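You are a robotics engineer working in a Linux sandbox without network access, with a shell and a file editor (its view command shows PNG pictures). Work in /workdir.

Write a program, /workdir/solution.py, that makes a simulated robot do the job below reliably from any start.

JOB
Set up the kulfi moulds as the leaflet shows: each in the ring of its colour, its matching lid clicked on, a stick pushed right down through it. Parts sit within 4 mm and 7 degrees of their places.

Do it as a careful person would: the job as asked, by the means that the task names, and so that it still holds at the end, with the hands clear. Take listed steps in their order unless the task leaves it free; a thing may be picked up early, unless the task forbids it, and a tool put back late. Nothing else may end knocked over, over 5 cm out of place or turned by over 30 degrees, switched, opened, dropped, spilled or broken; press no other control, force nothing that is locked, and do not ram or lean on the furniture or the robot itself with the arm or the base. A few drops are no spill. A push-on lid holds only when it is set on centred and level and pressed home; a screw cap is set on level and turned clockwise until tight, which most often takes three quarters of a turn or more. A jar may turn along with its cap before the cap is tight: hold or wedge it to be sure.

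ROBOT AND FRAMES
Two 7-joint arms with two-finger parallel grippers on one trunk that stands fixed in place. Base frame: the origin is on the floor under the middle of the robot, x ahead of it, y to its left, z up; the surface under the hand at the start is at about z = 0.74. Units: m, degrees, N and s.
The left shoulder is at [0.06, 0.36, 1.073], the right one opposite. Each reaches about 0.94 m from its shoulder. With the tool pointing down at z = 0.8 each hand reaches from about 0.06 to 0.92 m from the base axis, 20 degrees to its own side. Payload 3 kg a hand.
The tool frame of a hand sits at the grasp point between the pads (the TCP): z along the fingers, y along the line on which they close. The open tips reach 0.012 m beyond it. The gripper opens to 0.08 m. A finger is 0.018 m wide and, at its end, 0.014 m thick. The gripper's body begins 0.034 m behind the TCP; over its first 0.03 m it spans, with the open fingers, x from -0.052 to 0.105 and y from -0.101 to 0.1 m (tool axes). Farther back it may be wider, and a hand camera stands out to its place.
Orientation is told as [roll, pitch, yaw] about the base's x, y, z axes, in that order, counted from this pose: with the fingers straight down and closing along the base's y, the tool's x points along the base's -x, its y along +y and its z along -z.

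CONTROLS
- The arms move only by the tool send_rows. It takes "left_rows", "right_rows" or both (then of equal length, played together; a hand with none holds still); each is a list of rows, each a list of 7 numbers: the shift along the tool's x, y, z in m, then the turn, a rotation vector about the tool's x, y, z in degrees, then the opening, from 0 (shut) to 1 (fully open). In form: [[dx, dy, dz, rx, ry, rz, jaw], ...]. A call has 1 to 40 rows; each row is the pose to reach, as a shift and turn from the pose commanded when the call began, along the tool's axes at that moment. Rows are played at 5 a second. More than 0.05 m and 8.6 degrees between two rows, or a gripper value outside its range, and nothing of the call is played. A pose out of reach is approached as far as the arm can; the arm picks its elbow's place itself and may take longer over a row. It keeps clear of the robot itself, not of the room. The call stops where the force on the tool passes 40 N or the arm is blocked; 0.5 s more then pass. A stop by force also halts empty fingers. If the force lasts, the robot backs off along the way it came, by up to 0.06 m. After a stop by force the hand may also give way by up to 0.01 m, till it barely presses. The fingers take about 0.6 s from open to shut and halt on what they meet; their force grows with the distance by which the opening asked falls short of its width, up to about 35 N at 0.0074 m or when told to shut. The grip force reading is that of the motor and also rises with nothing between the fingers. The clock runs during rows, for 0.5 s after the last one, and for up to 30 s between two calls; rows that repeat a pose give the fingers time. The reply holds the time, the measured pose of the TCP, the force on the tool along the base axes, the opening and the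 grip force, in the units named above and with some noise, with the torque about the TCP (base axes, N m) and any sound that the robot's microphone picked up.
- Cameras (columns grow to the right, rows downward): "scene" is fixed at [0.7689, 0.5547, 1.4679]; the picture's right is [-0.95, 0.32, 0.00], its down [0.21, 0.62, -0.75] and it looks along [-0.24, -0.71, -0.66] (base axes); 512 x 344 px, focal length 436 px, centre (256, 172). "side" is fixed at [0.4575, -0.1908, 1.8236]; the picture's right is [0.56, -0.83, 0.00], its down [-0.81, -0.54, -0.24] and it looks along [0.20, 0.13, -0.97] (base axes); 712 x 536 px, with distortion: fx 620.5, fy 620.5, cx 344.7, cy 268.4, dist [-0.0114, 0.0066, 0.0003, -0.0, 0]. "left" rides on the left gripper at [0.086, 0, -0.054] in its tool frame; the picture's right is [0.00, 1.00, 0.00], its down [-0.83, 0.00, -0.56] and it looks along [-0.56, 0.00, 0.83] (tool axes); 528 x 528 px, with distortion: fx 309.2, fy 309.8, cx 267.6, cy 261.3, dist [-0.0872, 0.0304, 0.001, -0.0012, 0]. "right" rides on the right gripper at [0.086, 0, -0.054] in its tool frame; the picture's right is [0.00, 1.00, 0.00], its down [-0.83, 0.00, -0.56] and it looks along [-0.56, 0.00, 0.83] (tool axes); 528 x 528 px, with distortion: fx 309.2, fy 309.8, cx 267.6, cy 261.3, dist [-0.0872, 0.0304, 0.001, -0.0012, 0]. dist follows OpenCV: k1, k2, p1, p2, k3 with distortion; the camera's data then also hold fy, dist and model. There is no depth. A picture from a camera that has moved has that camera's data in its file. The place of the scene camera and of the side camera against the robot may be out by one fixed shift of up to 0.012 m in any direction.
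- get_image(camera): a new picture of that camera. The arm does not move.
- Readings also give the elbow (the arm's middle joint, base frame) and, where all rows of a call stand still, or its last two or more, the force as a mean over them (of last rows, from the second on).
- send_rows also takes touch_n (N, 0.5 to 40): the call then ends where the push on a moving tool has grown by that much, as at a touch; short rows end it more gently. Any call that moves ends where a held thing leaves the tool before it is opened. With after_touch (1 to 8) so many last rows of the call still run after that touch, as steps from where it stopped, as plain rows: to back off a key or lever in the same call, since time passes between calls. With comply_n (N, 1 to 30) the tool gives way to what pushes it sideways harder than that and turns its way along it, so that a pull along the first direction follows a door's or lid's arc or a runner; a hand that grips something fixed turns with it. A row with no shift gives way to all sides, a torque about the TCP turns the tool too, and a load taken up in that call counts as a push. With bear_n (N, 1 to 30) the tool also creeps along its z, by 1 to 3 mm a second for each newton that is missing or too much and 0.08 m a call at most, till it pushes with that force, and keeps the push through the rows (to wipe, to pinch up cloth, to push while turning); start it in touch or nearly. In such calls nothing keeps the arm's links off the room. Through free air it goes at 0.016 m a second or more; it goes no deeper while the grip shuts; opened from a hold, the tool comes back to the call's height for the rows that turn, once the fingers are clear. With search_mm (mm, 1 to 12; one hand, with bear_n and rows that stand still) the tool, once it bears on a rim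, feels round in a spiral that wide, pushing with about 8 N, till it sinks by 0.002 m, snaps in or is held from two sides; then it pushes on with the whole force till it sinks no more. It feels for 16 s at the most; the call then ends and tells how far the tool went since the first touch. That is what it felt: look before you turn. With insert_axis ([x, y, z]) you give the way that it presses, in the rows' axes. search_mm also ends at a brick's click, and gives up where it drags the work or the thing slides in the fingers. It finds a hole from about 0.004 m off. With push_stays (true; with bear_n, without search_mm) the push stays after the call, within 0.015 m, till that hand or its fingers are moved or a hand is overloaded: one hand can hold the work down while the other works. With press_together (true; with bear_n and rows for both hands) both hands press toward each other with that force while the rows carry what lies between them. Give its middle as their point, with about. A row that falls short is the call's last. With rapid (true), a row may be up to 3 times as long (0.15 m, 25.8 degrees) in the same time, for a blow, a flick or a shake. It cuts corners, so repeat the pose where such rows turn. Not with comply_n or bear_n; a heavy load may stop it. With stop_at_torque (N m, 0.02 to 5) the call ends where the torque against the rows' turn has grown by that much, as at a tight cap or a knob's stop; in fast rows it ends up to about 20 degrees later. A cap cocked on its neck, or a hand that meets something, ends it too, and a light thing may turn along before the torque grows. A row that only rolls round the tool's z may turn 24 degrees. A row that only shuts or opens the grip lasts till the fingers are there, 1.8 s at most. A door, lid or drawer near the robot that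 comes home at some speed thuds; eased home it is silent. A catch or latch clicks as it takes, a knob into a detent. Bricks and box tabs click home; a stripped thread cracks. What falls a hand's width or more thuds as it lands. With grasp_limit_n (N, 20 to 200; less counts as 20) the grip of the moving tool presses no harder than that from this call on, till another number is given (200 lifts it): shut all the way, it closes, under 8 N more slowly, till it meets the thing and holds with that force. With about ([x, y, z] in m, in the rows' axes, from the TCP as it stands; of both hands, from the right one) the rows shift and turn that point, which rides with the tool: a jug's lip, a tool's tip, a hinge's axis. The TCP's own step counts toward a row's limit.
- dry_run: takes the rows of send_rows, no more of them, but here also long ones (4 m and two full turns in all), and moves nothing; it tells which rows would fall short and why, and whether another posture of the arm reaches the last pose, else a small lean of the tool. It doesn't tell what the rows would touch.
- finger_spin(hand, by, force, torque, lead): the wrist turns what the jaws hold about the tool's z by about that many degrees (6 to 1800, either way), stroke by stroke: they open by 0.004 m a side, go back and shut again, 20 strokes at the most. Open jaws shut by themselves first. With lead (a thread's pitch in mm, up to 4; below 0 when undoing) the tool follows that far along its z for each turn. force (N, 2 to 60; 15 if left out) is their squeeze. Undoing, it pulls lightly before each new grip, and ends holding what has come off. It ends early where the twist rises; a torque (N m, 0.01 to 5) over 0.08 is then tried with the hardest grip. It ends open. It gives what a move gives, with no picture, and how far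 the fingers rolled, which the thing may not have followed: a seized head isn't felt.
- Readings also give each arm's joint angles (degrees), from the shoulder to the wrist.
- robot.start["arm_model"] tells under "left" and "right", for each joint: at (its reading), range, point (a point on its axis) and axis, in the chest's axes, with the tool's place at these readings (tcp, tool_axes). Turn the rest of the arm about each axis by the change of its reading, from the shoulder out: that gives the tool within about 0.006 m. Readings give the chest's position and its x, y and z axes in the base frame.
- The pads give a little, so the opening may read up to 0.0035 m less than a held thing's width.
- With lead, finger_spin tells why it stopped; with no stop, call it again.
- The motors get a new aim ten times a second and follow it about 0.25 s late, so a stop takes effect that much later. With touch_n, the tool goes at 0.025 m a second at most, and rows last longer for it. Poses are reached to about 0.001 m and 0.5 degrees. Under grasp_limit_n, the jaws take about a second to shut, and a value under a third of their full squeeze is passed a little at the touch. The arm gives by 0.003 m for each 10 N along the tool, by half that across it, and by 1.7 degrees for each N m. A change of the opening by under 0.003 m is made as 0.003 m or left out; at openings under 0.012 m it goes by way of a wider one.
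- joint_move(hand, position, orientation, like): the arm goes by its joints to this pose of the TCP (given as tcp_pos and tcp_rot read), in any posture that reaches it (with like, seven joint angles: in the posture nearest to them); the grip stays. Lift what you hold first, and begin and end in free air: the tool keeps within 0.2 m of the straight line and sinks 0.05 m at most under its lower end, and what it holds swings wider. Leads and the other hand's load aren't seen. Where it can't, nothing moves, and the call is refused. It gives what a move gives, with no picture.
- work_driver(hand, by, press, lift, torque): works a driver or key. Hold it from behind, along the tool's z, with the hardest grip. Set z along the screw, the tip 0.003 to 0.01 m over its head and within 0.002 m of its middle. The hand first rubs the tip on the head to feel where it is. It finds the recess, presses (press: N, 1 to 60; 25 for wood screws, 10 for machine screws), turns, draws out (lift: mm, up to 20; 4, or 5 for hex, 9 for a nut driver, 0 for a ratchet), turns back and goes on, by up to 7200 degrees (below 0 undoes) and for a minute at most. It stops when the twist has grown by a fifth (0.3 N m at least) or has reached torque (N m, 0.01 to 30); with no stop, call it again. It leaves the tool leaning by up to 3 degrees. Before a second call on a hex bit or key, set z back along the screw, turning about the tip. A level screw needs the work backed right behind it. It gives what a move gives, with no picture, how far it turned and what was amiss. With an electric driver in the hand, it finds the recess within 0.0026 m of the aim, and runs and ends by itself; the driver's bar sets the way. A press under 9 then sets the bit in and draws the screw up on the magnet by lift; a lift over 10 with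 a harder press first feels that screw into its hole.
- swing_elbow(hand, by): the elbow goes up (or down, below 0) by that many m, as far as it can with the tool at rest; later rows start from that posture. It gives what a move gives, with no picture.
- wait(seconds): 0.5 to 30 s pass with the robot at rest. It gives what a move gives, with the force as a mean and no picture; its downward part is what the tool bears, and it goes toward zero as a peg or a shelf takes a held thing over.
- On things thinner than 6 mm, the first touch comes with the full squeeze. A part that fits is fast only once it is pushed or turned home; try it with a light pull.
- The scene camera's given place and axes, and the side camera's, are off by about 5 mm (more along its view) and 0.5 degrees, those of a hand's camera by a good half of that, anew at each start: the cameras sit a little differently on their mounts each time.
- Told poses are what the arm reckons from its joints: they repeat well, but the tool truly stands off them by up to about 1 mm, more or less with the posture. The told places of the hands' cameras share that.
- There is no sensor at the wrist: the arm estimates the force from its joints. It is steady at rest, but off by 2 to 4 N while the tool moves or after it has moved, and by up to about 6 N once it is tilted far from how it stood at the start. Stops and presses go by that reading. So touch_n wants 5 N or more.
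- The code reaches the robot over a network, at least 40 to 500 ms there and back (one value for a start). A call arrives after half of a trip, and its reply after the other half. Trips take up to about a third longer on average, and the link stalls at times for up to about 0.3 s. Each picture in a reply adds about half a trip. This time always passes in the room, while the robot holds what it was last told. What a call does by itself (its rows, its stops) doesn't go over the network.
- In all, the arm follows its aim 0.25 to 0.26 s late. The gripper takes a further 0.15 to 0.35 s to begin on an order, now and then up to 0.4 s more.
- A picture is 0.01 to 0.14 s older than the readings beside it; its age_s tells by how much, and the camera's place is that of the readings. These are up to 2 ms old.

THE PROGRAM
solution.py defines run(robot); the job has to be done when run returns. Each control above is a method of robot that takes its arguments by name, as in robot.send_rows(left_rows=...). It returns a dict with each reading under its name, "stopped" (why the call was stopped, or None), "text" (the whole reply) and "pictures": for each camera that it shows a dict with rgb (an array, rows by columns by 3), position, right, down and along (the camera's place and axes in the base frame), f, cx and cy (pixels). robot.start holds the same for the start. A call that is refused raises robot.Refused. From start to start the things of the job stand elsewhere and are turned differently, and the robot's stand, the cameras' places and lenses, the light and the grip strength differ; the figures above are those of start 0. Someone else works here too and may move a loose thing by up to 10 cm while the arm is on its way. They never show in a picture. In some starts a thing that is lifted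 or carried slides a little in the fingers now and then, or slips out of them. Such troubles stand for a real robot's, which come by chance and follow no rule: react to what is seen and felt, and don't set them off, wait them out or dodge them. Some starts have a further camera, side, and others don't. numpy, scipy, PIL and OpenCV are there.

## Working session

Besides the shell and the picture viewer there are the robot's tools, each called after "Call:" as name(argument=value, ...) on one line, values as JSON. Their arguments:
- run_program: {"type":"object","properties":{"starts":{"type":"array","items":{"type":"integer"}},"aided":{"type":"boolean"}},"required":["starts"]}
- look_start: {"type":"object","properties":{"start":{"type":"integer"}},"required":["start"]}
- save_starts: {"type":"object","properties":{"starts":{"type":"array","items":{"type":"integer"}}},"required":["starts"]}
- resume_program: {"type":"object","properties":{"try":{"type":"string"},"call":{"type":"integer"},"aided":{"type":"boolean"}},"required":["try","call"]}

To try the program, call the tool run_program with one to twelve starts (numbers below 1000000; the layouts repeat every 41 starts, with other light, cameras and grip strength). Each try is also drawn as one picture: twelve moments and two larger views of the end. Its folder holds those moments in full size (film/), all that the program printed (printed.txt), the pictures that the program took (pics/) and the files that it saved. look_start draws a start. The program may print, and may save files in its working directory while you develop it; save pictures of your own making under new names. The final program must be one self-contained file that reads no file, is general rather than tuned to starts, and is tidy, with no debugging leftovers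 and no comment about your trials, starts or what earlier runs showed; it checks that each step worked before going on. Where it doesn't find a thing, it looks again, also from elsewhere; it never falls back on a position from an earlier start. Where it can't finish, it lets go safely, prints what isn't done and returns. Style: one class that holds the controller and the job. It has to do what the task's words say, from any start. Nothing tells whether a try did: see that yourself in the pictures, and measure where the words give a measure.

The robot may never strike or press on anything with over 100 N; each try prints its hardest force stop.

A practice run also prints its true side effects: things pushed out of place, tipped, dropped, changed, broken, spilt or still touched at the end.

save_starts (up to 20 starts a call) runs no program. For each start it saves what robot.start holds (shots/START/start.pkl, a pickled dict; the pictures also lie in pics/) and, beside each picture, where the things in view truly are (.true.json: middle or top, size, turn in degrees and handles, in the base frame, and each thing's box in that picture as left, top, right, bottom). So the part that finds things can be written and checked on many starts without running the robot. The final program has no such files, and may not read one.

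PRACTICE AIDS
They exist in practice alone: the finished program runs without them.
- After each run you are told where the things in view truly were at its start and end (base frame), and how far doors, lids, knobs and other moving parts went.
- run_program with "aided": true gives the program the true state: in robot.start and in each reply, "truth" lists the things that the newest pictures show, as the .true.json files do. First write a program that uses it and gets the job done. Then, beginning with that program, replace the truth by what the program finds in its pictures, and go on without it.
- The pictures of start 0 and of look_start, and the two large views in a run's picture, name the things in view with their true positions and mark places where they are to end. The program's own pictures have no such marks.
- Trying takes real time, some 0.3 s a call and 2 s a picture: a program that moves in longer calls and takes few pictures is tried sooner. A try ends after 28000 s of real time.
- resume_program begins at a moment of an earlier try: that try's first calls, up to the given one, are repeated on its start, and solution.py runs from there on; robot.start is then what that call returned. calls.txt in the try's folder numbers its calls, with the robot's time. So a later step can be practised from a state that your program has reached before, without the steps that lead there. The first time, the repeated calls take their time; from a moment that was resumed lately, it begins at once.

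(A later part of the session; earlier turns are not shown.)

```bash
cd /workdir && df -h . | tail -1 && wc -l src/*.py && cat src/c_move.py
```

```text
/dev/vda        252G   50G   32G  62% /
   683 src/a_head.py
   281 src/b_see.py
   357 src/c_move.py
   548 src/d_job.py
    30 src/y_exp.py
    35 src/y_inject.py
   123 src/z_debug.py
  2057 total

    # ---------------------------------------------------------------- motion

    def measured(self, hand):
        """The tool's position, and its axes as columns."""
        turn = Rotation.from_euler("xyz", self.reading[hand + "_tcp_rot"], degrees=True)
        return np.array(self.reading[hand + "_tcp_pos"]), turn.as_matrix() @ TOOL_DOWN

    def pose(self, hand):
        position, axes = self.measured(hand)
        yaw = bearing(axes[:, 1]) - 90.0
        yaw += 360.0 * round((self.arms[hand].yaw - yaw) / 360.0)
        return np.array([*position, yaw, np.degrees(np.arctan2(axes[:, 2] @ heading(yaw), -axes[2, 2]))])

    def height(self, hand):
        return self.reading[hand + "_tcp_pos"][2]

    def push(self, hand):
        """The upward force on the tool."""
        return self.reading[hand + "_contact_force"][2]

    def send(self, hand, rows, **options):
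        """Plays rows of shift and turn, and tells whether they were stopped."""
        arm = self.arms[hand]
        rows = [[*map(float, row), arm.opening / FULL_OPENING] for row in rows]
        self.reading = self.robot.send_rows(**{hand + "_rows": rows}, **options)
        arm.yaw = self.pose(hand)[3]
        for holder in HANDS:
            if self.arms[holder].held:
                self.carry_along(holder, *self.measured(holder))
                self.check_hold(holder)
        return bool(self.reading["stopped"])

    def carry_along(self, hand, position, axes):
        """Places the held part according to a pose of the tool."""
        arm = self.arms[hand]
        arm.held.foot, arm.held.axis = position + axes @ arm.grip[0], axes @ arm.grip[1]

    def note_grip(self, hand, part, position, axes):
        """Takes over how a held part was seen to lie, with the tool in some pose."""
        self.arms[hand].grip = ((part.foot - position) @ axes, part.axis @ axes)
        self.carry_along(hand, position, axes)

    def check_hold(self, hand):
        arm = self.arms[hand]
        if (self.reading[hand + "_grip_width"] < 0.5 * arm.grasp.hold.width
                or "left the tool" in (self.reading["stopped"] or "")):
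            part, arm.held = arm.held, None
            part.state = "lost"
            raise RuntimeError(f"the {part.name} slipped out of the fingers")

    def follow(self, hand, way, step=0.035):
        """Moves through free air along some poses, and checks that the last one is reached."""
        poses = [self.pose(hand)]
        for goal in way:
            change = goal - poses[-1]
            count = max(np.linalg.norm(change[:3]) / step, np.linalg.norm(change[3:]) / 8.0, 1.0)
            poses.extend(np.linspace(poses[-1], goal, int(np.ceil(count)) + 1)[1:])
        poses = poses[1:] + poses[-1:]
        while poses:
            (position, axes), start = self.measured(hand), self.pose(hand)
            batch = poses[:1] + list(itertools.takewhile(lambda pose: np.abs(pose - start)[3:].sum() < 130.0, poses[1:32]))
            poses = poses[len(batch):]
            rows = np.array([[*(axes.T @ (pose[:3] - position)),
                              *Rotation.from_matrix(axes.T @ tool_axes(pose)).as_rotvec(degrees=True)] for pose in batch])
            lead_in = int(max(np.linalg.norm(rows[0, :3]) / 0.048, np.linalg.norm(rows[0, 3:]) / 8.5))
            rows = np.vstack([np.linspace(np.zeros(6), rows[0], lead_in + 2)[1:-1], rows])
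            if self.send(hand, rows, grasp_limit_n=self.arms[hand].squeeze):
                raise RuntimeError("the arm was stopped on its way")
        miss = self.pose(hand) - way[-1]
        if np.linalg.norm(miss[:3]) > 0.005 or np.abs(miss[3:]).max() > 3.0:
            raise RuntimeError("the arm fell short")

    def shift(self, hand, vector, step=0.005, **options):
        """Shifts the commanded pose without turning it, and tells whether that was stopped."""
        count = int(np.clip(np.ceil(np.linalg.norm(vector) / step), 1, 38))
        local = self.measured(hand)[1].T @ vector
        shares = np.minimum(np.arange(1, count + 3) / count, 1.0)
        return self.send(hand, [[*(share * local), 0.0, 0.0, 0.0] for share in shares], **options)

    def travel(self, hand, goal):
        self.make_ready(hand)
        self.go_over(hand, goal)

    def make_ready(self, hand):
        """Takes the other hand out of the way, and this arm out of a twisted posture."""
        self.park(other_hand(hand))
        if self.twist(hand) > 60.0:
            self.untwist(hand)

    def twist(self, hand):
        """How far the upper arm is rolled out of its usual posture."""
        return abs(self.reading[hand + "_joint angles"][2])

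    def park(self, hand):
        """Takes a hand to its own side."""
        arm = self.arms[hand]
        if not arm.parked:
            if self.twist(hand) > 45.0:
                self.untwist(hand)
            self.go_over(hand, np.array([0.40, 0.45 * arm.side, 1.05, 0.0, 0.0]))
            arm.parked = True

    def untwist(self, hand):
        """Brings an arm back to its usual posture, at a place where its upper arm stands upright."""
        arm = self.arms[hand]
        place = np.array([0.57, 0.40 * arm.side, 1.08, 0.0, 0.0])
        with contextlib.suppress(RuntimeError, self.robot.Refused):
            self.go_over(hand, place)
        if self.height(hand) > 0.98:
            with contextlib.suppress(self.robot.Refused):
                self.reading = self.robot.joint_move(hand=hand, position=place[:3].tolist(), orientation=[0.0, 0.0, 0.0],
                                                     like=list(self.robot.start[hand + "_joint angles"]))
                arm.yaw = 0.0

    def go_over(self, hand, goal):
        """Goes up, across and down to a pose."""
        self.arms[hand].parked = False
        start = self.pose(hand)
        change = goal - start
        count = int(np.ceil(max(np.linalg.norm(change[:2]) / 0.032, np.linalg.norm(change[3:]) / 7.5, 1.0)))
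        way = np.linspace(start, goal, count + 1)
        height = max(self.clear_height(hand, pose) for pose in way)
        way[:, 2] = np.linspace(max(start[2], height), max(goal[2], height), count + 1)
        if way[0, 2] > start[2] + 0.004:
            self.follow(hand, [self.within_reach(hand, way[0])], step=0.025)
        self.follow(hand, [self.within_reach(hand, pose) for pose in way[1:]])
        if way[-1, 2] > goal[2] + 0.001:
            self.follow(hand, [self.within_reach(hand, goal)], step=0.015)

    def grip(self, part, grasp):
        """Shuts the fingers on a part, which lines up with them, and checks that they hold it."""
        hand, arm, hold = grasp.hand, self.arms[grasp.hand], grasp.hold
        arm.opening, arm.squeeze = 0.0, SHAPES[part.kind].squeeze
        for _ in range(3):
            self.send(hand, np.zeros((5, 6)), grasp_limit_n=arm.squeeze)
            if self.reading[hand + "_grasp_force"] > 14.0:
                break
        if abs(self.reading[hand + "_grip_width"] - hold.width) > min(0.005, 0.5 * hold.width):
            self.release(hand, grasp_opening(grasp))
            self.back_off(part, grasp, f"the fingers did not close on the {part.name}")
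        arm.held, arm.grasp, arm.grip = part, grasp, pinched(part, *self.measured(hand))
        part.state, part.jammed, part.tried, arm.setbacks = "held", False, [], 0

    def back_off(self, part, grasp, reason):
        """Gives up a grasp; a loose part has to be looked for anew."""
        if part.state == "loose":
            part.state = "lost"
        self.shift(grasp.hand, LOW_HOVER * way_out(part, grasp), step=0.01)
        raise RuntimeError(reason)

    def release(self, hand, opening):
        arm = self.arms[hand]
        if arm.held:
            arm.held.state, arm.held = "loose", None
        arm.opening = opening
        for _ in range(3):
            self.send(hand, np.zeros((3, 6)))
            if self.reading[hand + "_grip_width"] > opening - 0.002:
                return

    def unload(self, hand, slack):
        """Eases off till the tool barely presses."""
        for _ in range(4):
            excess = self.push(hand) - slack - 2.0
            if excess < 2.0:
                return
            self.shift(hand, ARM_GIVE * excess * UP, step=0.004)

    # ---------------------------------------------------------------- planning

    def stretch(self, hand, pose):
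        """How far a pose takes the wrist from the shoulder, less the arm's full span."""
        arm, along = self.arms[hand], tool_axes(pose)[:, 2]
        reach = pose[:3] - arm.length * along - arm.shoulder
        return np.linalg.norm(reach - arm.offset * unit(reach - (reach @ along) * along)) - arm.span

    def within_reach(self, hand, pose):
        """The pose, drawn toward the shoulder as far as needed."""
        inward = unit((self.arms[hand].shoulder - pose[:3]) * [1.0, 1.0, 0.0])
        for _ in range(3):
            pose = shifted(pose, inward * max(self.stretch(hand, pose) + SPARE_REACH, 0.0))
        return pose

    def facing(self, hand, point):
        """The yaw from a shoulder to a point."""
        return bearing(point[:2] - self.arms[hand].shoulder[:2])

    def obstacles(self, parts):
        """Some parts, the fixtures and the rack as columns."""
        rack = [] if self.rack is None else [[*self.rack, *RACK_HALF_SIZE, 0.0, PLATE]]
        return [column for part in parts for column in columns(part)] + self.fixtures + rack + [FLOOR]

    def neighbours(self, part):
        """The other parts that stand or lie somewhere, and are not set in one ring with this one."""
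        return [other for other in self.in_state("loose", "set") if other.name != part.name
                and not (other.state == part.state == "set" and other.ring == part.ring)]

    def clear_height(self, hand, pose):
        """The least height at which the hand and its load pass safely over all beneath a pose."""
        arm = self.arms[hand]
        points = pose[:3] + hand_points(round(max(arm.opening, self.reading[hand + "_grip_width"]), 2)) @ tool_axes(pose).T
        if arm.held:
            load = pose[:3] + np.vstack(solid_points(arm.held.kind, *arm.grip, 12)) @ tool_axes(pose).T
            points = np.vstack([points, load - 0.5 * SHAPES[arm.held.kind].top.depths[0] * UP])
        beside, above = column_offsets(points, self.obstacles(self.in_state("loose", "set")))
        over_moulds = points[:, 2].min() - BOARD - SHAPES["mould"].length
        return pose[2] + TRAVEL_GAP - min(above[beside < TRAVEL_GAP].min(), over_moulds)

    def pose_cost(self, hand, pose, opening, rise, parts, movable=(), least_gap=LEAST_GAP):
        """How awkward a working pose among some parts is, to be reached by the way rise.

        Also returns those of the movable parts that would have to make room first.
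        """
        arm = self.arms[hand]
        spare = -max(self.stretch(hand, pose), self.stretch(hand, shifted(pose, rise)))
        roll = arm.side * (pose[3] - self.facing(hand, pose))
        margin = 12.0 + 1.2 * abs(pose[4] * np.sin(np.radians(roll)))
        if spare < SPARE_REACH or not arm.roll_range[0] + margin < roll < arm.roll_range[1] - margin:
            return np.inf, []
        points = pose[:3] + hand_points(opening) @ tool_axes(pose).T
        if points[hand_points(opening)[:, 2] < -0.04, 2].min() < BOARD + 0.008:
            return np.inf, []
        beside, above = column_offsets(points, self.obstacles(parts))
        gaps = np.hypot(np.maximum(beside, 0.0), np.maximum(above, 0.0)).min(axis=0)
        owners = [part for part in parts for _ in SHAPES[part.kind].pieces]
        blockers = {part.name: part for part, gap in zip(owners, gaps) if gap < 0.0035 and part.name in movable}
        gap = np.delete(gaps, [k for k, part in enumerate(owners) if part.name in blockers]).min()
        if gap < least_gap:
            return np.inf, []
        return ((0.012 / min(gap, 0.016)) ** 2 + max(0.0, 0.035 - spare) / 0.01 + abs(roll) / 120.0
                + DETOUR_COST * len(blockers), list(blockers.values()))

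    def grasp_cost(self, part, grasp, movable=(), least_gap=LEAST_GAP):
        """The pose cost of a grasp, and for a fallen part that of swinging it into other things.

        For a fallen stick, the fingertips may touch what it lies on.
        """
        pose, parts = grasp_pose(part, grasp), self.neighbours(part)
        cost, blockers = self.pose_cost(grasp.hand, shifted(pose, 0.005 * UP * (grasp.hold is SHAPES["stick"].base)),
                                        grasp_opening(grasp), HOVER * way_out(part, grasp), parts, movable, least_gap)
        if cost < np.inf and grasp.hold is SHAPES[part.kind].base:
            tool = pose[:3], tool_axes(pose)
            others = self.obstacles([other for other in parts if all(other is not blocker for blocker in blockers)])
            squeeze = min(clearance(part, others), 0.002) - clearance(carried(part, pinched(part, *tool), *tool), others)
            cost += max(squeeze, 0.0) / 0.001 if squeeze < 0.005 else np.inf
        return cost, blockers

    def best_placing(self, hand, part, grip):
        """The cost and yaw of the easiest way to set a gripped part in its place."""
        shape = SHAPES[part.kind]
        parts = [other for other in self.neighbours(part) if other.state != "set" or other.ring != part.ring]
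        return min((self.pose_cost(hand, holding_pose(grip, self.seat(part), yaw), shape.top.release,
                                   shape.rise * UP, parts)[0] + abs(yaw - self.arms[hand].yaw) / 240.0, yaw)
                   for yaw in YAWS)

    @staticmethod
    def misgiving(part, hand, yaw, tilt):
        """A cost for each time that a part was approached in much this way."""
        return 2.0 * sum(way[0] == hand and abs(way[1] - yaw) < 15.0 and abs(way[2] - tilt) < 10.0 for way in part.tried)

    def grasps(self, part, scatter):
        """The ways to take a part, on a grid or scattered round it, each with a cost for how it lies in the fingers.

        Fingers that shut aslant on a stick may do so aside of it, and so sweep it out into the open.
        """
        shape, upright = SHAPES[part.kind], lean(part.axis) < 20.0
        holds = ([(shape.top, rank) for rank in range(len(shape.top.depths) if part.state == "set" else 1)]
                 + [(shape.base, rank) for rank in range(len(shape.base.depths)) if not upright])
        hands = [hand for hand in HANDS if not self.arms[hand].held]
        ends = [part, reversed_part(part)] if part.kind == "stick" and not upright else [part]
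        yaws = YAWS if upright else YAWS + bearing(part.axis) % 10.0
        for (hold, rank), end, yaw, tilt in itertools.product(holds, ends, yaws, TILTS):
            slide, yaw, tilt = [0.0, yaw, tilt] + scatter * self.chance.uniform(-1.0, 1.0, 3) * [0.06, 5.0, 3.5]
            axis = end.axis @ tool_axes([0.0, 0.0, 0.0, yaw, tilt])
            grasp = SimpleNamespace(hold=hold, depth=hold.depths[rank], yaw=yaw, tilt=tilt, aside=0.0,
                                    pitch=pitch(axis), reverse=end is not part)
            twist = np.degrees(np.arcsin(abs(axis[1])))
            cost = abs(tilt) / 8.0 + (twist / 15.0) ** 2 + 0.7 * rank
            if hold is shape.top:
                fits = twist < 12.0 and abs(grasp.pitch) < 30.0
                cost += 2.0 * np.sin(np.radians(yaw - self.holder_yaw)) ** 4 * (part.kind == "stick")
            else:
                grasp.depth += slide * shape.length
                fits = (twist < 35.0 and (part.kind == "stick" or abs(grasp.pitch) > HAND_OVER_PITCH)
                        and clears_palm(end, grasp))
                if fits:
                    pose = grasp_pose(end, grasp)
                    passes = can_pass(part.kind, pinched(end, pose[:3], tool_axes(pose)))
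                    cost += HAND_OVER_COST + DETOUR_COST * (not passes)
            asides = (0.0, 0.011, -0.011, 0.022, -0.022) if part.kind == "stick" and twist > 12.0 else (0.0,)
            for aside, hand in itertools.product(asides, hands) if fits else ():
                effort = 0.7 * self.arms[hand].parked + abs(yaw - self.arms[hand].yaw) / 240.0
                yield changed(grasp, hand=hand, aside=aside,
                              cost=cost + abs(aside) / 0.01 + effort + self.misgiving(part, hand, yaw, tilt))

    def plan(self, part, movable, scatter=0.0):
        """Chooses the grasp that makes taking and setting a part easiest, and names what is in its way."""
        @functools.lru_cache(maxsize=None)
        def placing(hand, angle):
            return min(self.best_placing(hand, part, top_grip(part.kind, angle))[0], DETOUR_COST)

        best, least = None, np.inf
        for grasp in sorted(self.grasps(part, scatter), key=lambda grasp: grasp.cost):
            if grasp.cost + 1.0 > least:
                break
            cost, blockers = self.grasp_cost(reversed_part(part) if grasp.reverse else part, grasp, movable)
            cost += grasp.cost
            if cost < least and grasp.hold is SHAPES[part.kind].top:
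                cost += placing(grasp.hand, round(grasp.pitch / 3.5) * 3.5)
            if cost < least:
                best, least = changed(grasp, blockers=blockers), cost
        return best

    def plan_closely(self, part, movable):
        """Tries grasps between those of the grid, for a part in a tight place."""
        return next(filter(None, (self.plan(part, movable, scatter=1.0) for _ in range(6))), None)

    def drag_ways(self, part):
        """The level ways along which a part can slide to a freer place, the best first."""
        centre = middle(part)
        room = functools.partial(clearance, part, self.obstacles(self.neighbours(part)))

        def worth(way):
            remoteness = min(np.linalg.norm((centre + way - arm.shoulder)[:2]) for arm in self.arms.values())
            return min(room(way), 0.06) - 0.1 * np.linalg.norm(way) - 0.3 * max(abs(remoteness - 0.55) - 0.12, 0.0)

        ways = [length * heading(bearing(part.axis) + angle) for angle in (0, 8, -8, 20, -20, 45, -45, 90)
                for length in (0.03, -0.03, 0.06, -0.06, 0.10, -0.10, 0.15, -0.15)]
        rolls = part.kind != "lid" and abs(part.axis[2]) < 0.9
        here = np.zeros(3)
        return sorted((way for way in ways if (not rolls or abs(np.cross(way, part.axis)[2]) < 0.022)
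                       and worth(way) > worth(here) - 0.008
                       and all(room(share * way) > min(room(here), 0.0) - 0.004 for share in np.linspace(0.1, 1.0, 10))),
                      key=worth, reverse=True)

    def plan_drag(self, part, edge=0.0):
        """Chooses a hand, its opening, a pose in which a fingertip presses on a part, and the way to draw it.

        edge is how far from its middle the fingertip bears.
        """
        parts, starts = self.neighbours(part), []

        def cost(hand, pose, opening):
            return self.pose_cost(hand, pose, opening, LOW_HOVER * UP, parts, least_gap=LEAST_GAP / (4.0 if edge else 1.0))[0]

        for hand, spot, side, yaw, tilt in itertools.product(HANDS, pressing_spots(part), (0, 1, -1), YAWS, TILTS):
            pose, opening = np.array([*spot, yaw, tilt]), abs(side) * FULL_OPENING
            bearing_point = [edge or np.clip(tilt / 2000.0, -0.007, 0.007), side * (opening / 2.0 + 0.007), FINGERTIP]
            pose[:3] -= tool_axes(pose) @ bearing_point
            effort = abs(tilt) / 8.0 + 2.0 * abs(side) + self.misgiving(part, hand, yaw, tilt)
            starts.append((cost(hand, pose, opening) + effort, hand, opening, pose))
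        starts = sorted((start for start in starts if start[0] < np.inf), key=lambda start: start[0])
        for way, (_, hand, opening, pose) in itertools.product(self.drag_ways(part)[:12], starts[:80]):
            if all(cost(hand, shifted(pose, share * way), opening) < np.inf for share in np.linspace(1.0, 0.125, 8)):
                return hand, opening, pose, way
        return None
```

```bash
cd /workdir && cat src/d_job.py
```

```text
    # ---------------------------------------------------------------- finding things

    def look_at(self, hand, point, yaw, tilt=-12.0, height=0.30):
        """Takes a picture with the point in the clear part of the hand camera's view."""
        pose = np.array([point[0], point[1], BOARD + height, yaw, tilt])
        pose[:3] -= heading(yaw) * (height * np.tan(np.radians(20.0 + tilt)) - 0.086)
        if not self.arms[hand].held:
            self.arms[hand].opening = FULL_OPENING
        self.travel(hand, pose)
        return self.look(hand)

    def look_round(self, hand, point, turn=0.0):
        """Takes pictures of a place from three sides."""
        facing, side = self.facing(hand, point) + turn, self.arms[hand].side
        stops = [(facing + side * yaw, height) for yaw, height in ((-100.0, 0.19), (-20.0, 0.23), (60.0, 0.19))]
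        if abs(stops[0][0] - self.arms[hand].yaw) > abs(stops[-1][0] - self.arms[hand].yaw):
            stops.reverse()
        return [self.look_at(hand, point, yaw, 0.0, height) for yaw, height in stops]

    def nearer_hand(self, point):
        return self.holder() or min(HANDS, key=lambda hand: np.linalg.norm(point[:2] - self.arms[hand].shoulder[:2])
                                    + 0.08 * self.arms[hand].parked)

    def find_rack(self, views):
        """Seeks the rack in the given views, and then from above several places."""
        places = [np.array([0.68, y]) for y in (0.0, -0.25, 0.25, -0.45, 0.45)]
        while not self.spot_rack(views):
            if not places:
                raise RuntimeError("the rack was not found")
            views = [self.look_at(self.nearer_hand(places[0]), places.pop(0), 0.0)]

    def measure_rack(self, hand, camera_error=None):
        """Measures the rack from three sides; given a camera error, refines that too."""
        for turn in (0.0, 20.0, -20.0):
            views = self.look_round(hand, self.rack, turn)
            if self.fit_rack([without(view, self.in_state("held", "set")) for view in views],
                             (12, 8, 4, 3, 2, 2), camera_error):
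                for view in views:
                    view.position, view.axes = self.true_camera(view, self.arms[hand].camera_error)
                return views
            self.find_rack(views)
        raise RuntimeError("the rack's rings could not be made out")

    def survey(self):
        """Finds the rack and all parts, and how both hand cameras really sit."""
        self.find_rack([self.make_view(hand, self.robot.start["pictures"][hand]) for hand in HANDS])
        self.parts = [SimpleNamespace(name=f"{colour} ring's {kind}", kind=kind, ring=ring, state="lost", steps=0,
                                      colour="bamboo" if kind == "stick" else colour, foot=None, axis=UP, jammed=False,
                                      stuck_at=None, tried=[])
                      for kind in SHAPES for ring, colour in enumerate(self.order)]
        views = []
        for hand in reversed(HANDS):
            views += self.measure_rack(hand, self.arms[hand].camera_error)
            views += [self.look_at(hand, self.rack[:2] + [ahead, 0.22 * self.arms[hand].side], 0.0)
                      for ahead in (0.12, -0.01)]
        self.note_sticks(views)
        for part in self.parts * 2:
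            if part.kind != "stick" and part.state == "lost":
                self.locate_standing(views, part)

    def note_sticks(self, views):
        """Hands the standing sticks that are not known yet to the rings that need one."""
        known = [part for part in self.in_state("loose") if part.kind == "stick"]
        found = sorted((stick for stick in self.spot_standing_sticks(views) if all(
            np.linalg.norm(middle(stick) - middle(part)) > 0.015 for part in known)), key=lambda stick: stick.foot[1])
        for part, stick in zip([part for part in self.in_state("lost") if part.kind == "stick"], found):
            self.note(part, stick, 0.0)
        found = sorted(found + known, key=lambda stick: stick.foot[1])
        if len(found) > 3 and not self.fixtures:
            first, last = found[0].foot, found[-1].foot
            self.holder_yaw = yaw = bearing(last - first) - 90.0
            centre = (first + last) / 2.0
            self.fixtures = [[*centre[:2], yaw, 0.014, 0.12, 0.0, BOARD + HOLDER_HEIGHT]] + [
                [*(centre + (0.185 + 0.024 * step) * heading(yaw))[:2], yaw, 0.1, 0.22, 0.0,
                 TABLE + 0.04 * (step + 1)] for step in range(7)]

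    def note_entered(self, views, ring):
        """Takes note of a ring's lost parts that show in their own places, and of what must be beneath them."""
        for part in self.in_state("lost"):
            if part.ring == ring and self.sits(views, part):
                part.state, base = "loose", self.beneath(part)
                if base and base.state == "lost":
                    base.foot, base.axis, base.state = self.seat(base), UP, "set"

    def search(self, part):
        """Looks for a lost part: where it was last, and then all over the table."""
        last = self.rack[:2] if part.foot is None else middle(part)[:2]
        places = sorted((self.rack[:2] + offset for offset in SEARCH_OFFSETS), key=lambda xy: np.linalg.norm(xy - last))
        for place in [last] + places:
            for _ in range(2):
                views = self.look_round(self.nearer_hand(place), place, 20.0 * (part.steps % 3 - 1))
                self.note_entered(views, part.ring)
                if part.kind == "stick":
                    self.note_sticks(views)
                if part.state == "lost" and not self.locate_tumbled(views, part, place):
                    break
                if np.linalg.norm(middle(part)[:2] - place) < 0.09:
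                    return
                place, part.state = middle(part)[:2], "lost"
        part.steps += MAX_STEPS // 3
        raise RuntimeError(f"the {part.name} was not found")

    def refresh(self, view, centre):
        """Checks the standing moulds and lids round a place against a view, and follows moved ones."""
        for part in self.in_state("loose"):
            if part.kind != "stick" and lean(part.axis) < 8.0 and np.linalg.norm(part.foot[:2] - centre[:2]) < 0.2:
                score, share = likeness(self.unexplained(view, part), part)
                if share > 0.6 and score < 0.45 and not self.locate_standing([view], part, 0.14) and score < 0.15:
                    part.state = "lost"

    def sight(self, hand, part):
        """Looks at a part from the hand that is about to take it; true if it is still where it was."""
        view, before = self.look(hand), middle(part)
        if part.state == "held":
            self.sight_offered(part, [*self.side_views, view])
        else:
            self.refresh(view, before)
            view = self.unblocked(view, part)
            least = 0.25 if part.kind == "stick" and lean(part.axis) > 80.0 else 0.4
            if (part.state != "lost" and shown_share(view, part) > 0.15
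                    and not self.note(part, fit_loose([view], part, 0.004), least)):
                part.state = "lost"
        return part.state != "lost" and np.linalg.norm(middle(part) - before) < 0.012

    def sight_offered(self, part, views):
        """Measures how a part lies in one hand, from the other hand's views."""
        hand = self.holder()
        position, axes = self.measured(hand)
        shifts = [0.003 * axes[:, 0], 0.002 * axes[:, 1], 0.003 * axes[:, 2]]
        swings = [turned(np.radians(angle) * axes[:, 1]) for angle in (range(-60, 61, 15) if len(views) == 1 else [0])]
        guesses = [changed(part, foot=position + swing @ (part.foot + slide * part.axis - position), axis=swing @ part.axis)
                   for swing in swings for slide in (0.0, 0.008, -0.008)]
        fitted = max((fit_part(views, guess, shifts, [0.1 * axes[:, 1], 0.02 * np.cross(axes[:, 1], guess.axis)],
                               position, (16, 8, 4, 2, 2)) for guess in guesses),
                     key=lambda fit: fit.support + 0.2 * fit.axis @ part.axis)
        if fitted.support < 0.35:
            raise RuntimeError(f"the {part.name} could not be made out in the other hand")
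        self.note_grip(hand, fitted, position, axes)

    # ---------------------------------------------------------------- taking a part

    def fetch(self, part, waiting=()):
        """Takes a part and lifts it, after putting aside what is in the way."""
        movable = [other.name for other in self.neighbours(part)
                   if other.state == "loose" and other.kind != "stick" and other.name not in waiting]
        for _ in range(8):
            if part.state == "lost":
                self.search(part)
                return
            grasp = self.plan(part, movable)
            if grasp is None and self.swap_stick(part):
                return
            grasp = grasp or self.plan_closely(part, movable)
            if grasp is None:
                self.drag(part)
                return
            if grasp.blockers:
                self.fetch(grasp.blockers[0], [*waiting, part.name])
                self.put_aside()
                continue
            if grasp.reverse:
                part.foot, part.axis = reversed_part(part).foot, -part.axis
            self.make_ready(grasp.hand)
            part.tried.append((grasp.hand, grasp.yaw, grasp.tilt))
            if self.take(part, grasp):
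                self.shift(grasp.hand, (0.04 if part.kind == "stick" else 0.015) * way_out(part, grasp), step=0.008)
                return
        raise RuntimeError(f"the {part.name} could not be approached")

    def swap_stick(self, part):
        """Leaves a stick that cannot be gripped for the last ring, if one that still stands can stand in for it."""
        spares = [other for other in self.in_state("loose")
                  if other.kind == part.kind == "stick" and other.ring > part.ring and lean(other.axis) < 20.0]
        for first, second in zip([part] + spares, spares):
            first.foot, first.axis, second.foot, second.axis = second.foot, second.axis, first.foot, first.axis
        return bool(spares)

    def take(self, part, grasp):
        """Brings the fingers round a part, looking twice on the way, and grips; false if things have changed."""
        hand = grasp.hand

        def clear():
            return self.sight(hand, part) and self.grasp_cost(part, grasp, least_gap=LEAST_GAP / 2.0)[0] < np.inf

        def hovering(distance):
            return shifted(grasp_pose(part, grasp), distance * way_out(part, grasp))

        self.arms[hand].opening = grasp_opening(grasp)
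        self.go_over(hand, hovering(HOVER))
        if not clear():
            return False
        self.follow(hand, [hovering(LOW_HOVER)], step=0.015)
        if not clear():
            return False
        self.close_in(part, grasp)
        return True

    def close_in(self, part, grasp):
        """Feels the last of the way to a part, and grips it; for a flat stick, the tips go down to what it lies on."""
        hand, goal = grasp.hand, grasp_pose(part, grasp)[:3]
        flat, slack = grasp.hold is SHAPES["stick"].base and lean(part.axis) > 80.0, self.push(hand)
        if self.shift(hand, goal - 0.004 * flat * UP - self.measured(hand)[0], step=0.002 if flat else 0.004, touch_n=7.0):
            short = self.measured(hand)[0] - goal
            if np.linalg.norm(short) > (0.012 if flat else 0.006):
                self.back_off(part, grasp, f"the hand met something on its way to the {part.name}")
            self.unload(hand, slack)
            if flat:
                part.foot = part.foot + short[2] * UP
                self.shift(hand, -0.0015 * UP)
        self.grip(part, grasp)

    def drag(self, part):
        """Draws a part that cannot be gripped where it is into the open; else it waits till another is set."""
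        plan = self.plan_drag(part) or self.plan_drag(part, 0.0075) or self.plan_drag(part, -0.0075)
        if plan is None:
            part.stuck_at = len(self.in_state("set"))
            raise RuntimeError(f"no hand can get at the {part.name}")
        hand, opening, pose, way = plan
        part.tried.append((hand, *pose[3:]))
        self.arms[hand].opening = opening
        self.travel(hand, shifted(pose, LOW_HOVER * UP))
        touched = self.shift(hand, -(LOW_HOVER + 0.004) * UP, step=0.004, touch_n=5.0)
        if touched and self.height(hand) > pose[2] + 0.008 + 0.018 * abs(part.axis[2]):
            way = np.zeros(3)
        else:
            self.shift(hand, way, step=0.004, bear_n=5.0)
        self.shift(hand, LOW_HOVER * UP, step=0.01)
        part.foot, part.state = part.foot + way, "lost"

    def holder(self):
        """The hand that holds a part, if any."""
        return next((hand for hand in HANDS if self.arms[hand].held), None)

    def look_aslant(self, part, grasp):
        """Takes a picture of an offered part from beside the way on which the hand will come for it."""
        self.arms[grasp.hand].opening = FULL_OPENING
        yaw = grasp.yaw - 45.0 * self.arms[grasp.hand].side
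        self.go_over(grasp.hand, np.array([*(middle(part) - 0.11 * heading(yaw) + 0.10 * UP), yaw, 28.0]))
        return self.look(grasp.hand)

    def hand_over(self):
        """Passes a part that is held by its base to the other hand, which takes it by its top end."""
        giver, taker = self.holder(), other_hand(self.holder())
        arm = self.arms[giver]
        part, top, held_at = arm.held, SHAPES[arm.held.kind].top, pitch(arm.grip[1])
        wanted = min(TILTS, key=lambda angle: self.best_placing(taker, part, top_grip(part.kind, angle))[0]
                     + abs(angle) / 8.0 + max(0.0, 84.0 - held_at - angle, held_at + angle - 170.0))
        tilt = np.clip((held_at + wanted) / 2.0, 42.0, 85.0)
        self.travel(giver, np.array([*MEETING_POINT, -90.0 * arm.side, tilt]))
        grasp = SimpleNamespace(hand=taker, hold=top, depth=top.depths[0], yaw=90.0 * arm.side, tilt=tilt, aside=0.0)
        self.side_views = [self.look_aslant(part, grasp)]
        self.sight_offered(part, self.side_views)
        if abs(pitch(arm.grip[1]) - held_at) > 15.0 or not self.take(part, grasp):
            raise RuntimeError(f"the {part.name} has shifted in the fingers")
        arm.held = None
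        self.release(giver, arm.grasp.hold.opening)
        self.shift(giver, -0.08 * self.measured(giver)[1][:, 2], step=0.01)
        self.park(giver)

    def put_aside(self):
        """Sets the held part, if any, down on a free spot of the table before the board; a stick is laid down."""
        hand = self.holder()
        if hand is None:
            return
        arm, part = self.arms[hand], self.arms[hand].held
        others = [middle(other)[:2] for other in self.neighbours(part)]
        spot = min((self.rack[:2] + [-0.19, y] for y in np.arange(-0.36, 0.37, 0.03)),
                   key=lambda xy: abs(xy[1] - 0.12 * arm.side)
                   + 10.0 * max([0.14 - np.linalg.norm(xy - other) for other in others] + [0.0]))
        upright = arm.grasp.hold is SHAPES[part.kind].top
        if part.kind == "stick":
            tilt = np.clip((pitch(arm.grip[1]) + 20.0) % 180.0 - 110.0, -28.0, 14.0)
        else:
            tilt = pitch(arm.grip[1]) if upright else min(arm.grasp.tilt, 14.0)
        pose = np.array([*spot, TABLE + 0.035, self.facing(hand, spot) - 90.0 * arm.side, tilt])
        load = carried(part, arm.grip, 0.0, tool_axes(pose))
        self.travel(hand, shifted(pose, -np.append(middle(load)[:2], lowest(load))))
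        slack = self.push(hand)
        self.shift(hand, -0.04 * UP, step=0.004, touch_n=6.0)
        self.unload(hand, slack)
        self.release(hand, arm.grasp.hold.opening)
        self.shift(hand, 0.07 * UP, step=0.015)
        if part.kind == "stick" or not upright or not self.sight(hand, part):
            part.state = "lost"

    # ---------------------------------------------------------------- setting a part

    def beneath(self, part):
        """The part that this one goes onto or into, if any."""
        index = [other.name for other in self.parts].index(part.name) - len(self.order)
        return self.parts[index] if index >= 0 else None

    def entry(self, part):
        """The middle of the opening at which a part's foot enters."""
        base = self.beneath(part)
        if base is None:
            return self.ring_centres(self.rack)[part.ring]
        return base.foot + SHAPES[base.kind].length * base.axis

    def feel_grip(self, hand, view, near):
        """Measures how the held part sits between the fingers.

        A stick's tip only stands out well enough to be used when it is near its opening.
        """
        arm, part = self.arms[hand], self.arms[hand].held
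        across, closing, along = view.tool.T
        if part.kind == "stick":
            slid = changed(part, foot=part.foot - stick_slide(view, part) * part.axis)
            fitted = fit_part([view], slid, [0.0005 * closing], [0.005 * across], view.tcp, (6, 4, 2, 2))
            swing = turned(np.radians(stick_swing(view, fitted.foot) * near) * closing)
            fitted.foot, fitted.axis = view.tcp + swing @ (fitted.foot - view.tcp), swing @ fitted.axis
        else:
            fitted = max((fit_part([view], changed(part, foot=part.foot - slide * part.axis),
                                   [0.001 * across, 0.0005 * closing, 0.003 * along], [0.04 * closing],
                                   view.tcp, (12, 8, 4, 2, 2))
                          for slide in np.arange(-0.007, arm.grasp.depth, 0.007)), key=lambda fit: fit.support)
        if fitted.support < 0.35:
            raise RuntimeError(f"the {part.name} could not be made out in the fingers")
        self.note_grip(hand, fitted, view.tcp, view.tool)

    def fit_seated(self, views, part):
        """Fits a part that stands in the rack, where it can only lean a little."""
        above = self.entry(part)[2] + 0.003 if part.kind == "stick" else PLATE + 0.012
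        return fit_part([self.unblocked(view, part) for view in views], part, np.diag([0.001, 0.001, 0.0004]),
                        0.02 * np.eye(3)[:2], self.ring_centres(self.rack)[part.ring], (6, 4, 2, 2), above)

    def sight_entry(self, view, part):
        """Measures the opening for a held part; false if it is not where it was."""
        base = self.beneath(part)
        if base is None:
            return self.fit_rack([without(view, self.in_state("held", "set"))], (8, 4, 2, 2))
        return self.note(base, self.fit_seated([view], base), 0.4) and lean(base.axis) < ASKEW

    def line_up(self, hand, part):
        """Brings the held part upright just over its opening."""
        arm = self.arms[hand]
        yaw = self.best_placing(hand, part, arm.grip)[1]
        self.travel(hand, holding_pose(arm.grip, self.entry(part) + SHAPES[part.kind].hover * UP, yaw))
        view = self.look(hand)
        self.feel_grip(hand, view, near=False)
        if not self.sight_entry(view, part):
            self.inspect()
            raise RuntimeError(f"the place for the {part.name} was not as expected")
        for _ in range(4):
            self.follow(hand, [holding_pose(arm.grip, self.entry(part) + 0.007 * UP, yaw)], step=0.015)
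            self.feel_grip(hand, self.look(hand), near=True)
            offset = (self.entry(part) - part.foot) * [1.0, 1.0, 0.0]
            if np.linalg.norm(offset) < 0.002 and lean(part.axis) < 2.0:
                if np.linalg.norm(offset) > 0.0004:
                    self.shift(hand, offset)
                return
        raise RuntimeError(f"the {part.name} could not be lined up")

    def snapped(self):
        return "snap" in self.reading.get("heard", "")

    def bear_down(self, hand, part, home, slack):
        """Presses step by step till a lid snaps or a stick stands on the bottom, with the tool at the height home."""
        for _ in range(14):
            if part.kind == "lid" and self.snapped():
                break
            height, force = self.height(hand), self.push(hand)
            stopped = self.shift(hand, -np.clip(height - home - 0.002, 0.003, 0.045) * UP,
                                 step=0.001 if part.kind == "lid" else 0.004)
            stalled = height - self.height(hand) < 0.0008 and self.push(hand) > force + 2.0
            if stopped or self.push(hand) - slack > 31.0 or part.kind == "stick" and stalled and height < home + 0.003:
                break
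        snapped, left = self.snapped(), self.height(hand) - home
        self.unload(hand, slack)
        if part.kind == "stick":
            return abs(left) < 0.003
        return snapped or part.state != "held" and abs(left) < 0.0017

    def install(self, hand, part):
        """Sets the held part in its place, presses it home and lets go."""
        shape = SHAPES[part.kind]
        self.line_up(hand, part)
        slack = self.push(hand)
        self.shift(hand, (shape.entered - 0.008 - part.foot[2]) * UP, step=0.004, touch_n=6.0)
        entered = part.foot[2] < shape.entered or self.snapped()
        if not entered or part.kind == "stick" and abs(stick_swing(self.look(hand), self.entry(part)) - 1.0) > 3.5:
            self.shift(hand, (self.entry(part)[2] + 0.012 - part.foot[2]) * UP)
            raise RuntimeError(f"the {part.name} did not enter")
        home = part.kind == "mould" or self.bear_down(hand, part, self.height(hand) + shape.seat - part.foot[2], slack)
        self.release(hand, shape.top.release)
        self.shift(hand, 0.07 * UP, step=0.015)
        if not home:
            raise RuntimeError(f"the {part.name} is not surely home")
        if not self.sits([self.look(hand)], part):
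            raise RuntimeError(f"the {part.name} was not seen in its place")

    def is_entered(self, part):
        """Whether a part stands upright in its own opening."""
        return (np.linalg.norm(part.foot[:2] - self.seat(part)[:2]) < SEAT_TOLERANCE and lean(part.axis) < 8.0
                and part.foot[2] < SHAPES[part.kind].entered + 0.004)

    def press_home(self, part):
        """Presses on the top of a lid or stick that is in its opening, with the fingers shut."""
        top, length = part.foot + SHAPES[part.kind].length * part.axis, SHAPES[part.kind].length
        parts = [other for other in self.neighbours(part) if other.ring != part.ring]
        poses = [np.array([*(top + FINGERTIP * UP + 0.004 * heading(yaw) * (part.kind == "stick")), yaw, 0.0])
                 for yaw in YAWS]
        hand, pose = min(itertools.product(HANDS, poses),
                         key=lambda way: self.pose_cost(*way, 0.0, 0.07 * UP, parts)[0] + 0.7 * self.arms[way[0]].parked)
        self.arms[hand].opening = 0.0
        self.travel(hand, shifted(pose, 0.03 * UP))
        home, slack = self.seat(part)[2] + length + FINGERTIP, self.push(hand)
        self.shift(hand, (home - 0.004 - self.height(hand)) * UP, step=0.004, touch_n=6.0)
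        pressed = self.bear_down(hand, part, home, slack)
        self.shift(hand, 0.04 * UP, step=0.01)
        if not pressed:
            part.state, part.jammed = "lost", part.kind == "lid"
            raise RuntimeError(f"the {part.name} did not go home")
        part.foot, part.axis, part.state = self.seat(part), UP, "set"

    def sits(self, views, part):
        """Whether the views show a part in its place; it counts as set if so, and else as lost."""
        fitted = self.fit_seated(views, changed(part, foot=self.seat(part), axis=UP))
        offset = middle(fitted) - self.seat(part) - SHAPES[part.kind].length / 2.0 * UP
        good = (np.linalg.norm(offset[:2]) < SEAT_TOLERANCE and abs(offset[2]) < 0.0035 and lean(fitted.axis) < 7.0
                and self.note(part, fitted, 0.47))
        part.state = "set" if good else "lost"
        return good

    def stack(self, ring):
        """The parts that are set in a ring, from the bottom up."""
        return [part for part in self.in_state("set") if part.ring == ring]

    def leans(self, views, ring):
        """Whether the views show a ring's stack askew; its parts get their poses accordingly."""
        stack, centre = self.stack(ring), self.ring_centres(self.rack)[ring]
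        for part in stack:
            part.foot, part.axis = self.seat(part), UP
        if not stack:
            return False
        witness = stack[:2][-1]
        axes = [UP] + [unit(UP + 0.2 * heading(yaw)) for yaw in range(0, 360, 45)]
        fitted = max((self.fit_seated(views, changed(witness, foot=centre + (witness.foot[2] - PLATE) * axis, axis=axis))
                      for axis in axes), key=lambda fit: fit.support)
        if fitted.support < 0.45 or lean(fitted.axis) < ASKEW:
            return False
        for part in stack:
            part.foot = fitted.foot + (SHAPES[part.kind].seat - SHAPES[witness.kind].seat) * fitted.axis
            part.axis = fitted.axis
        return True

    def straighten(self, ring):
        """Grips the top of a stack that is askew in its ring, and stands it upright."""
        part = self.stack(ring)[-1]
        grasp = self.plan(part, []) or self.plan_closely(part, [])
        if grasp is None:
            self.put_aside()
            raise RuntimeError(f"no free hand can straighten the {part.name}")
        hand = grasp.hand
        self.arms[hand].opening = grasp_opening(grasp)
        self.travel(hand, shifted(grasp_pose(part, grasp), LOW_HOVER * part.axis))
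        try:
            self.close_in(part, grasp)
            self.follow(hand, [holding_pose(self.arms[hand].grip, self.seat(part), grasp.yaw)], step=0.003)
        finally:
            self.release(hand, grasp.hold.release)
            part.state = "set"
            self.shift(hand, 0.07 * UP, step=0.015)

    # ---------------------------------------------------------------- the job

    def inspect(self):
        """Measures the rack anew, straightens what is askew in it, and checks the top of each stack."""
        rings = range(len(self.order))
        for rounds_left in (3, 2, 1, 0):
            views = self.measure_rack(self.nearer_hand(self.rack))
            askew = [ring for ring in rings if self.leans(views, ring)]
            if not askew or not rounds_left:
                break
            for ring in askew:
                self.attempt(self.straighten, ring)
        for ring in rings:
            for part in reversed(self.stack(ring)):
                if self.sits(views, part):
                    break

    def next_part(self):
        """The part to see to: a lost one first, and else the next in the leaflet's order."""
        due = [part for part in self.in_state("lost", "loose", "held")
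               if part.steps < MAX_STEPS and part.stuck_at != len(self.in_state("set"))]
        ready = [part for part in due if not self.beneath(part) or self.beneath(part).state == "set"]
        lost = [part for part in due if part.state == "lost" and not self.holder()]
        return (lost + ready + [None])[0]

    def advance(self, part):
        """Takes the next step that brings a part nearer to its place."""
        hand = self.holder()
        arm = self.arms.get(hand)
        if arm and (arm.held is not part or arm.setbacks > 2):
            self.put_aside()
        elif part.state == "lost":
            self.search(part)
        elif part.state == "loose" and (not self.is_entered(part) or part.jammed):
            self.fetch(part)
        elif part.state == "loose" and part.kind == "mould":
            part.state = "set"
        elif part.state == "loose":
            self.press_home(part)
        elif arm.grasp.hold is SHAPES[part.kind].base and can_pass(part.kind, arm.grip):
            self.hand_over()
        elif arm.grasp.hold is SHAPES[part.kind].top and self.best_placing(hand, part, arm.grip)[0] < np.inf:
            self.install(hand, part)
        else:
            self.put_aside()

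    def attempt(self, action, *arguments):
        """Carries out an action, and tells whether it went without a setback."""
        try:
            action(*arguments)
            return True
        except (RuntimeError, self.robot.Refused) as setback:
            print(f"Setback: {setback}")
            for arm in self.arms.values():
                arm.setbacks += 1
            return False

    def set_up(self):
        """Works through the parts, and again after each inspection that finds something amiss."""
        for _ in range(3):
            while self.next_part():
                part = self.next_part()
                part.steps += 1
                self.attempt(self.advance, part)
            self.attempt(self.put_aside)
            if self.attempt(self.inspect) and not self.in_state("lost", "loose"):
                return
            for part in self.in_state("lost", "loose"):
                if part.steps:
                    part.state, part.steps, part.stuck_at = "lost", MAX_STEPS // 2, None

    def run(self):
        if self.attempt(self.survey) or self.attempt(self.survey):
            self.set_up()
        self.attempt(self.put_aside)
        for hand in HANDS:
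            self.attempt(self.park, hand)
        missing = [part.name for part in self.parts if part.state != "set"] if self.parts else ["everything"]
        print("Not done: " + ", ".join(missing) if missing else "All six moulds are set up.")


def run(robot):
    KulfiJob(robot).run()
```

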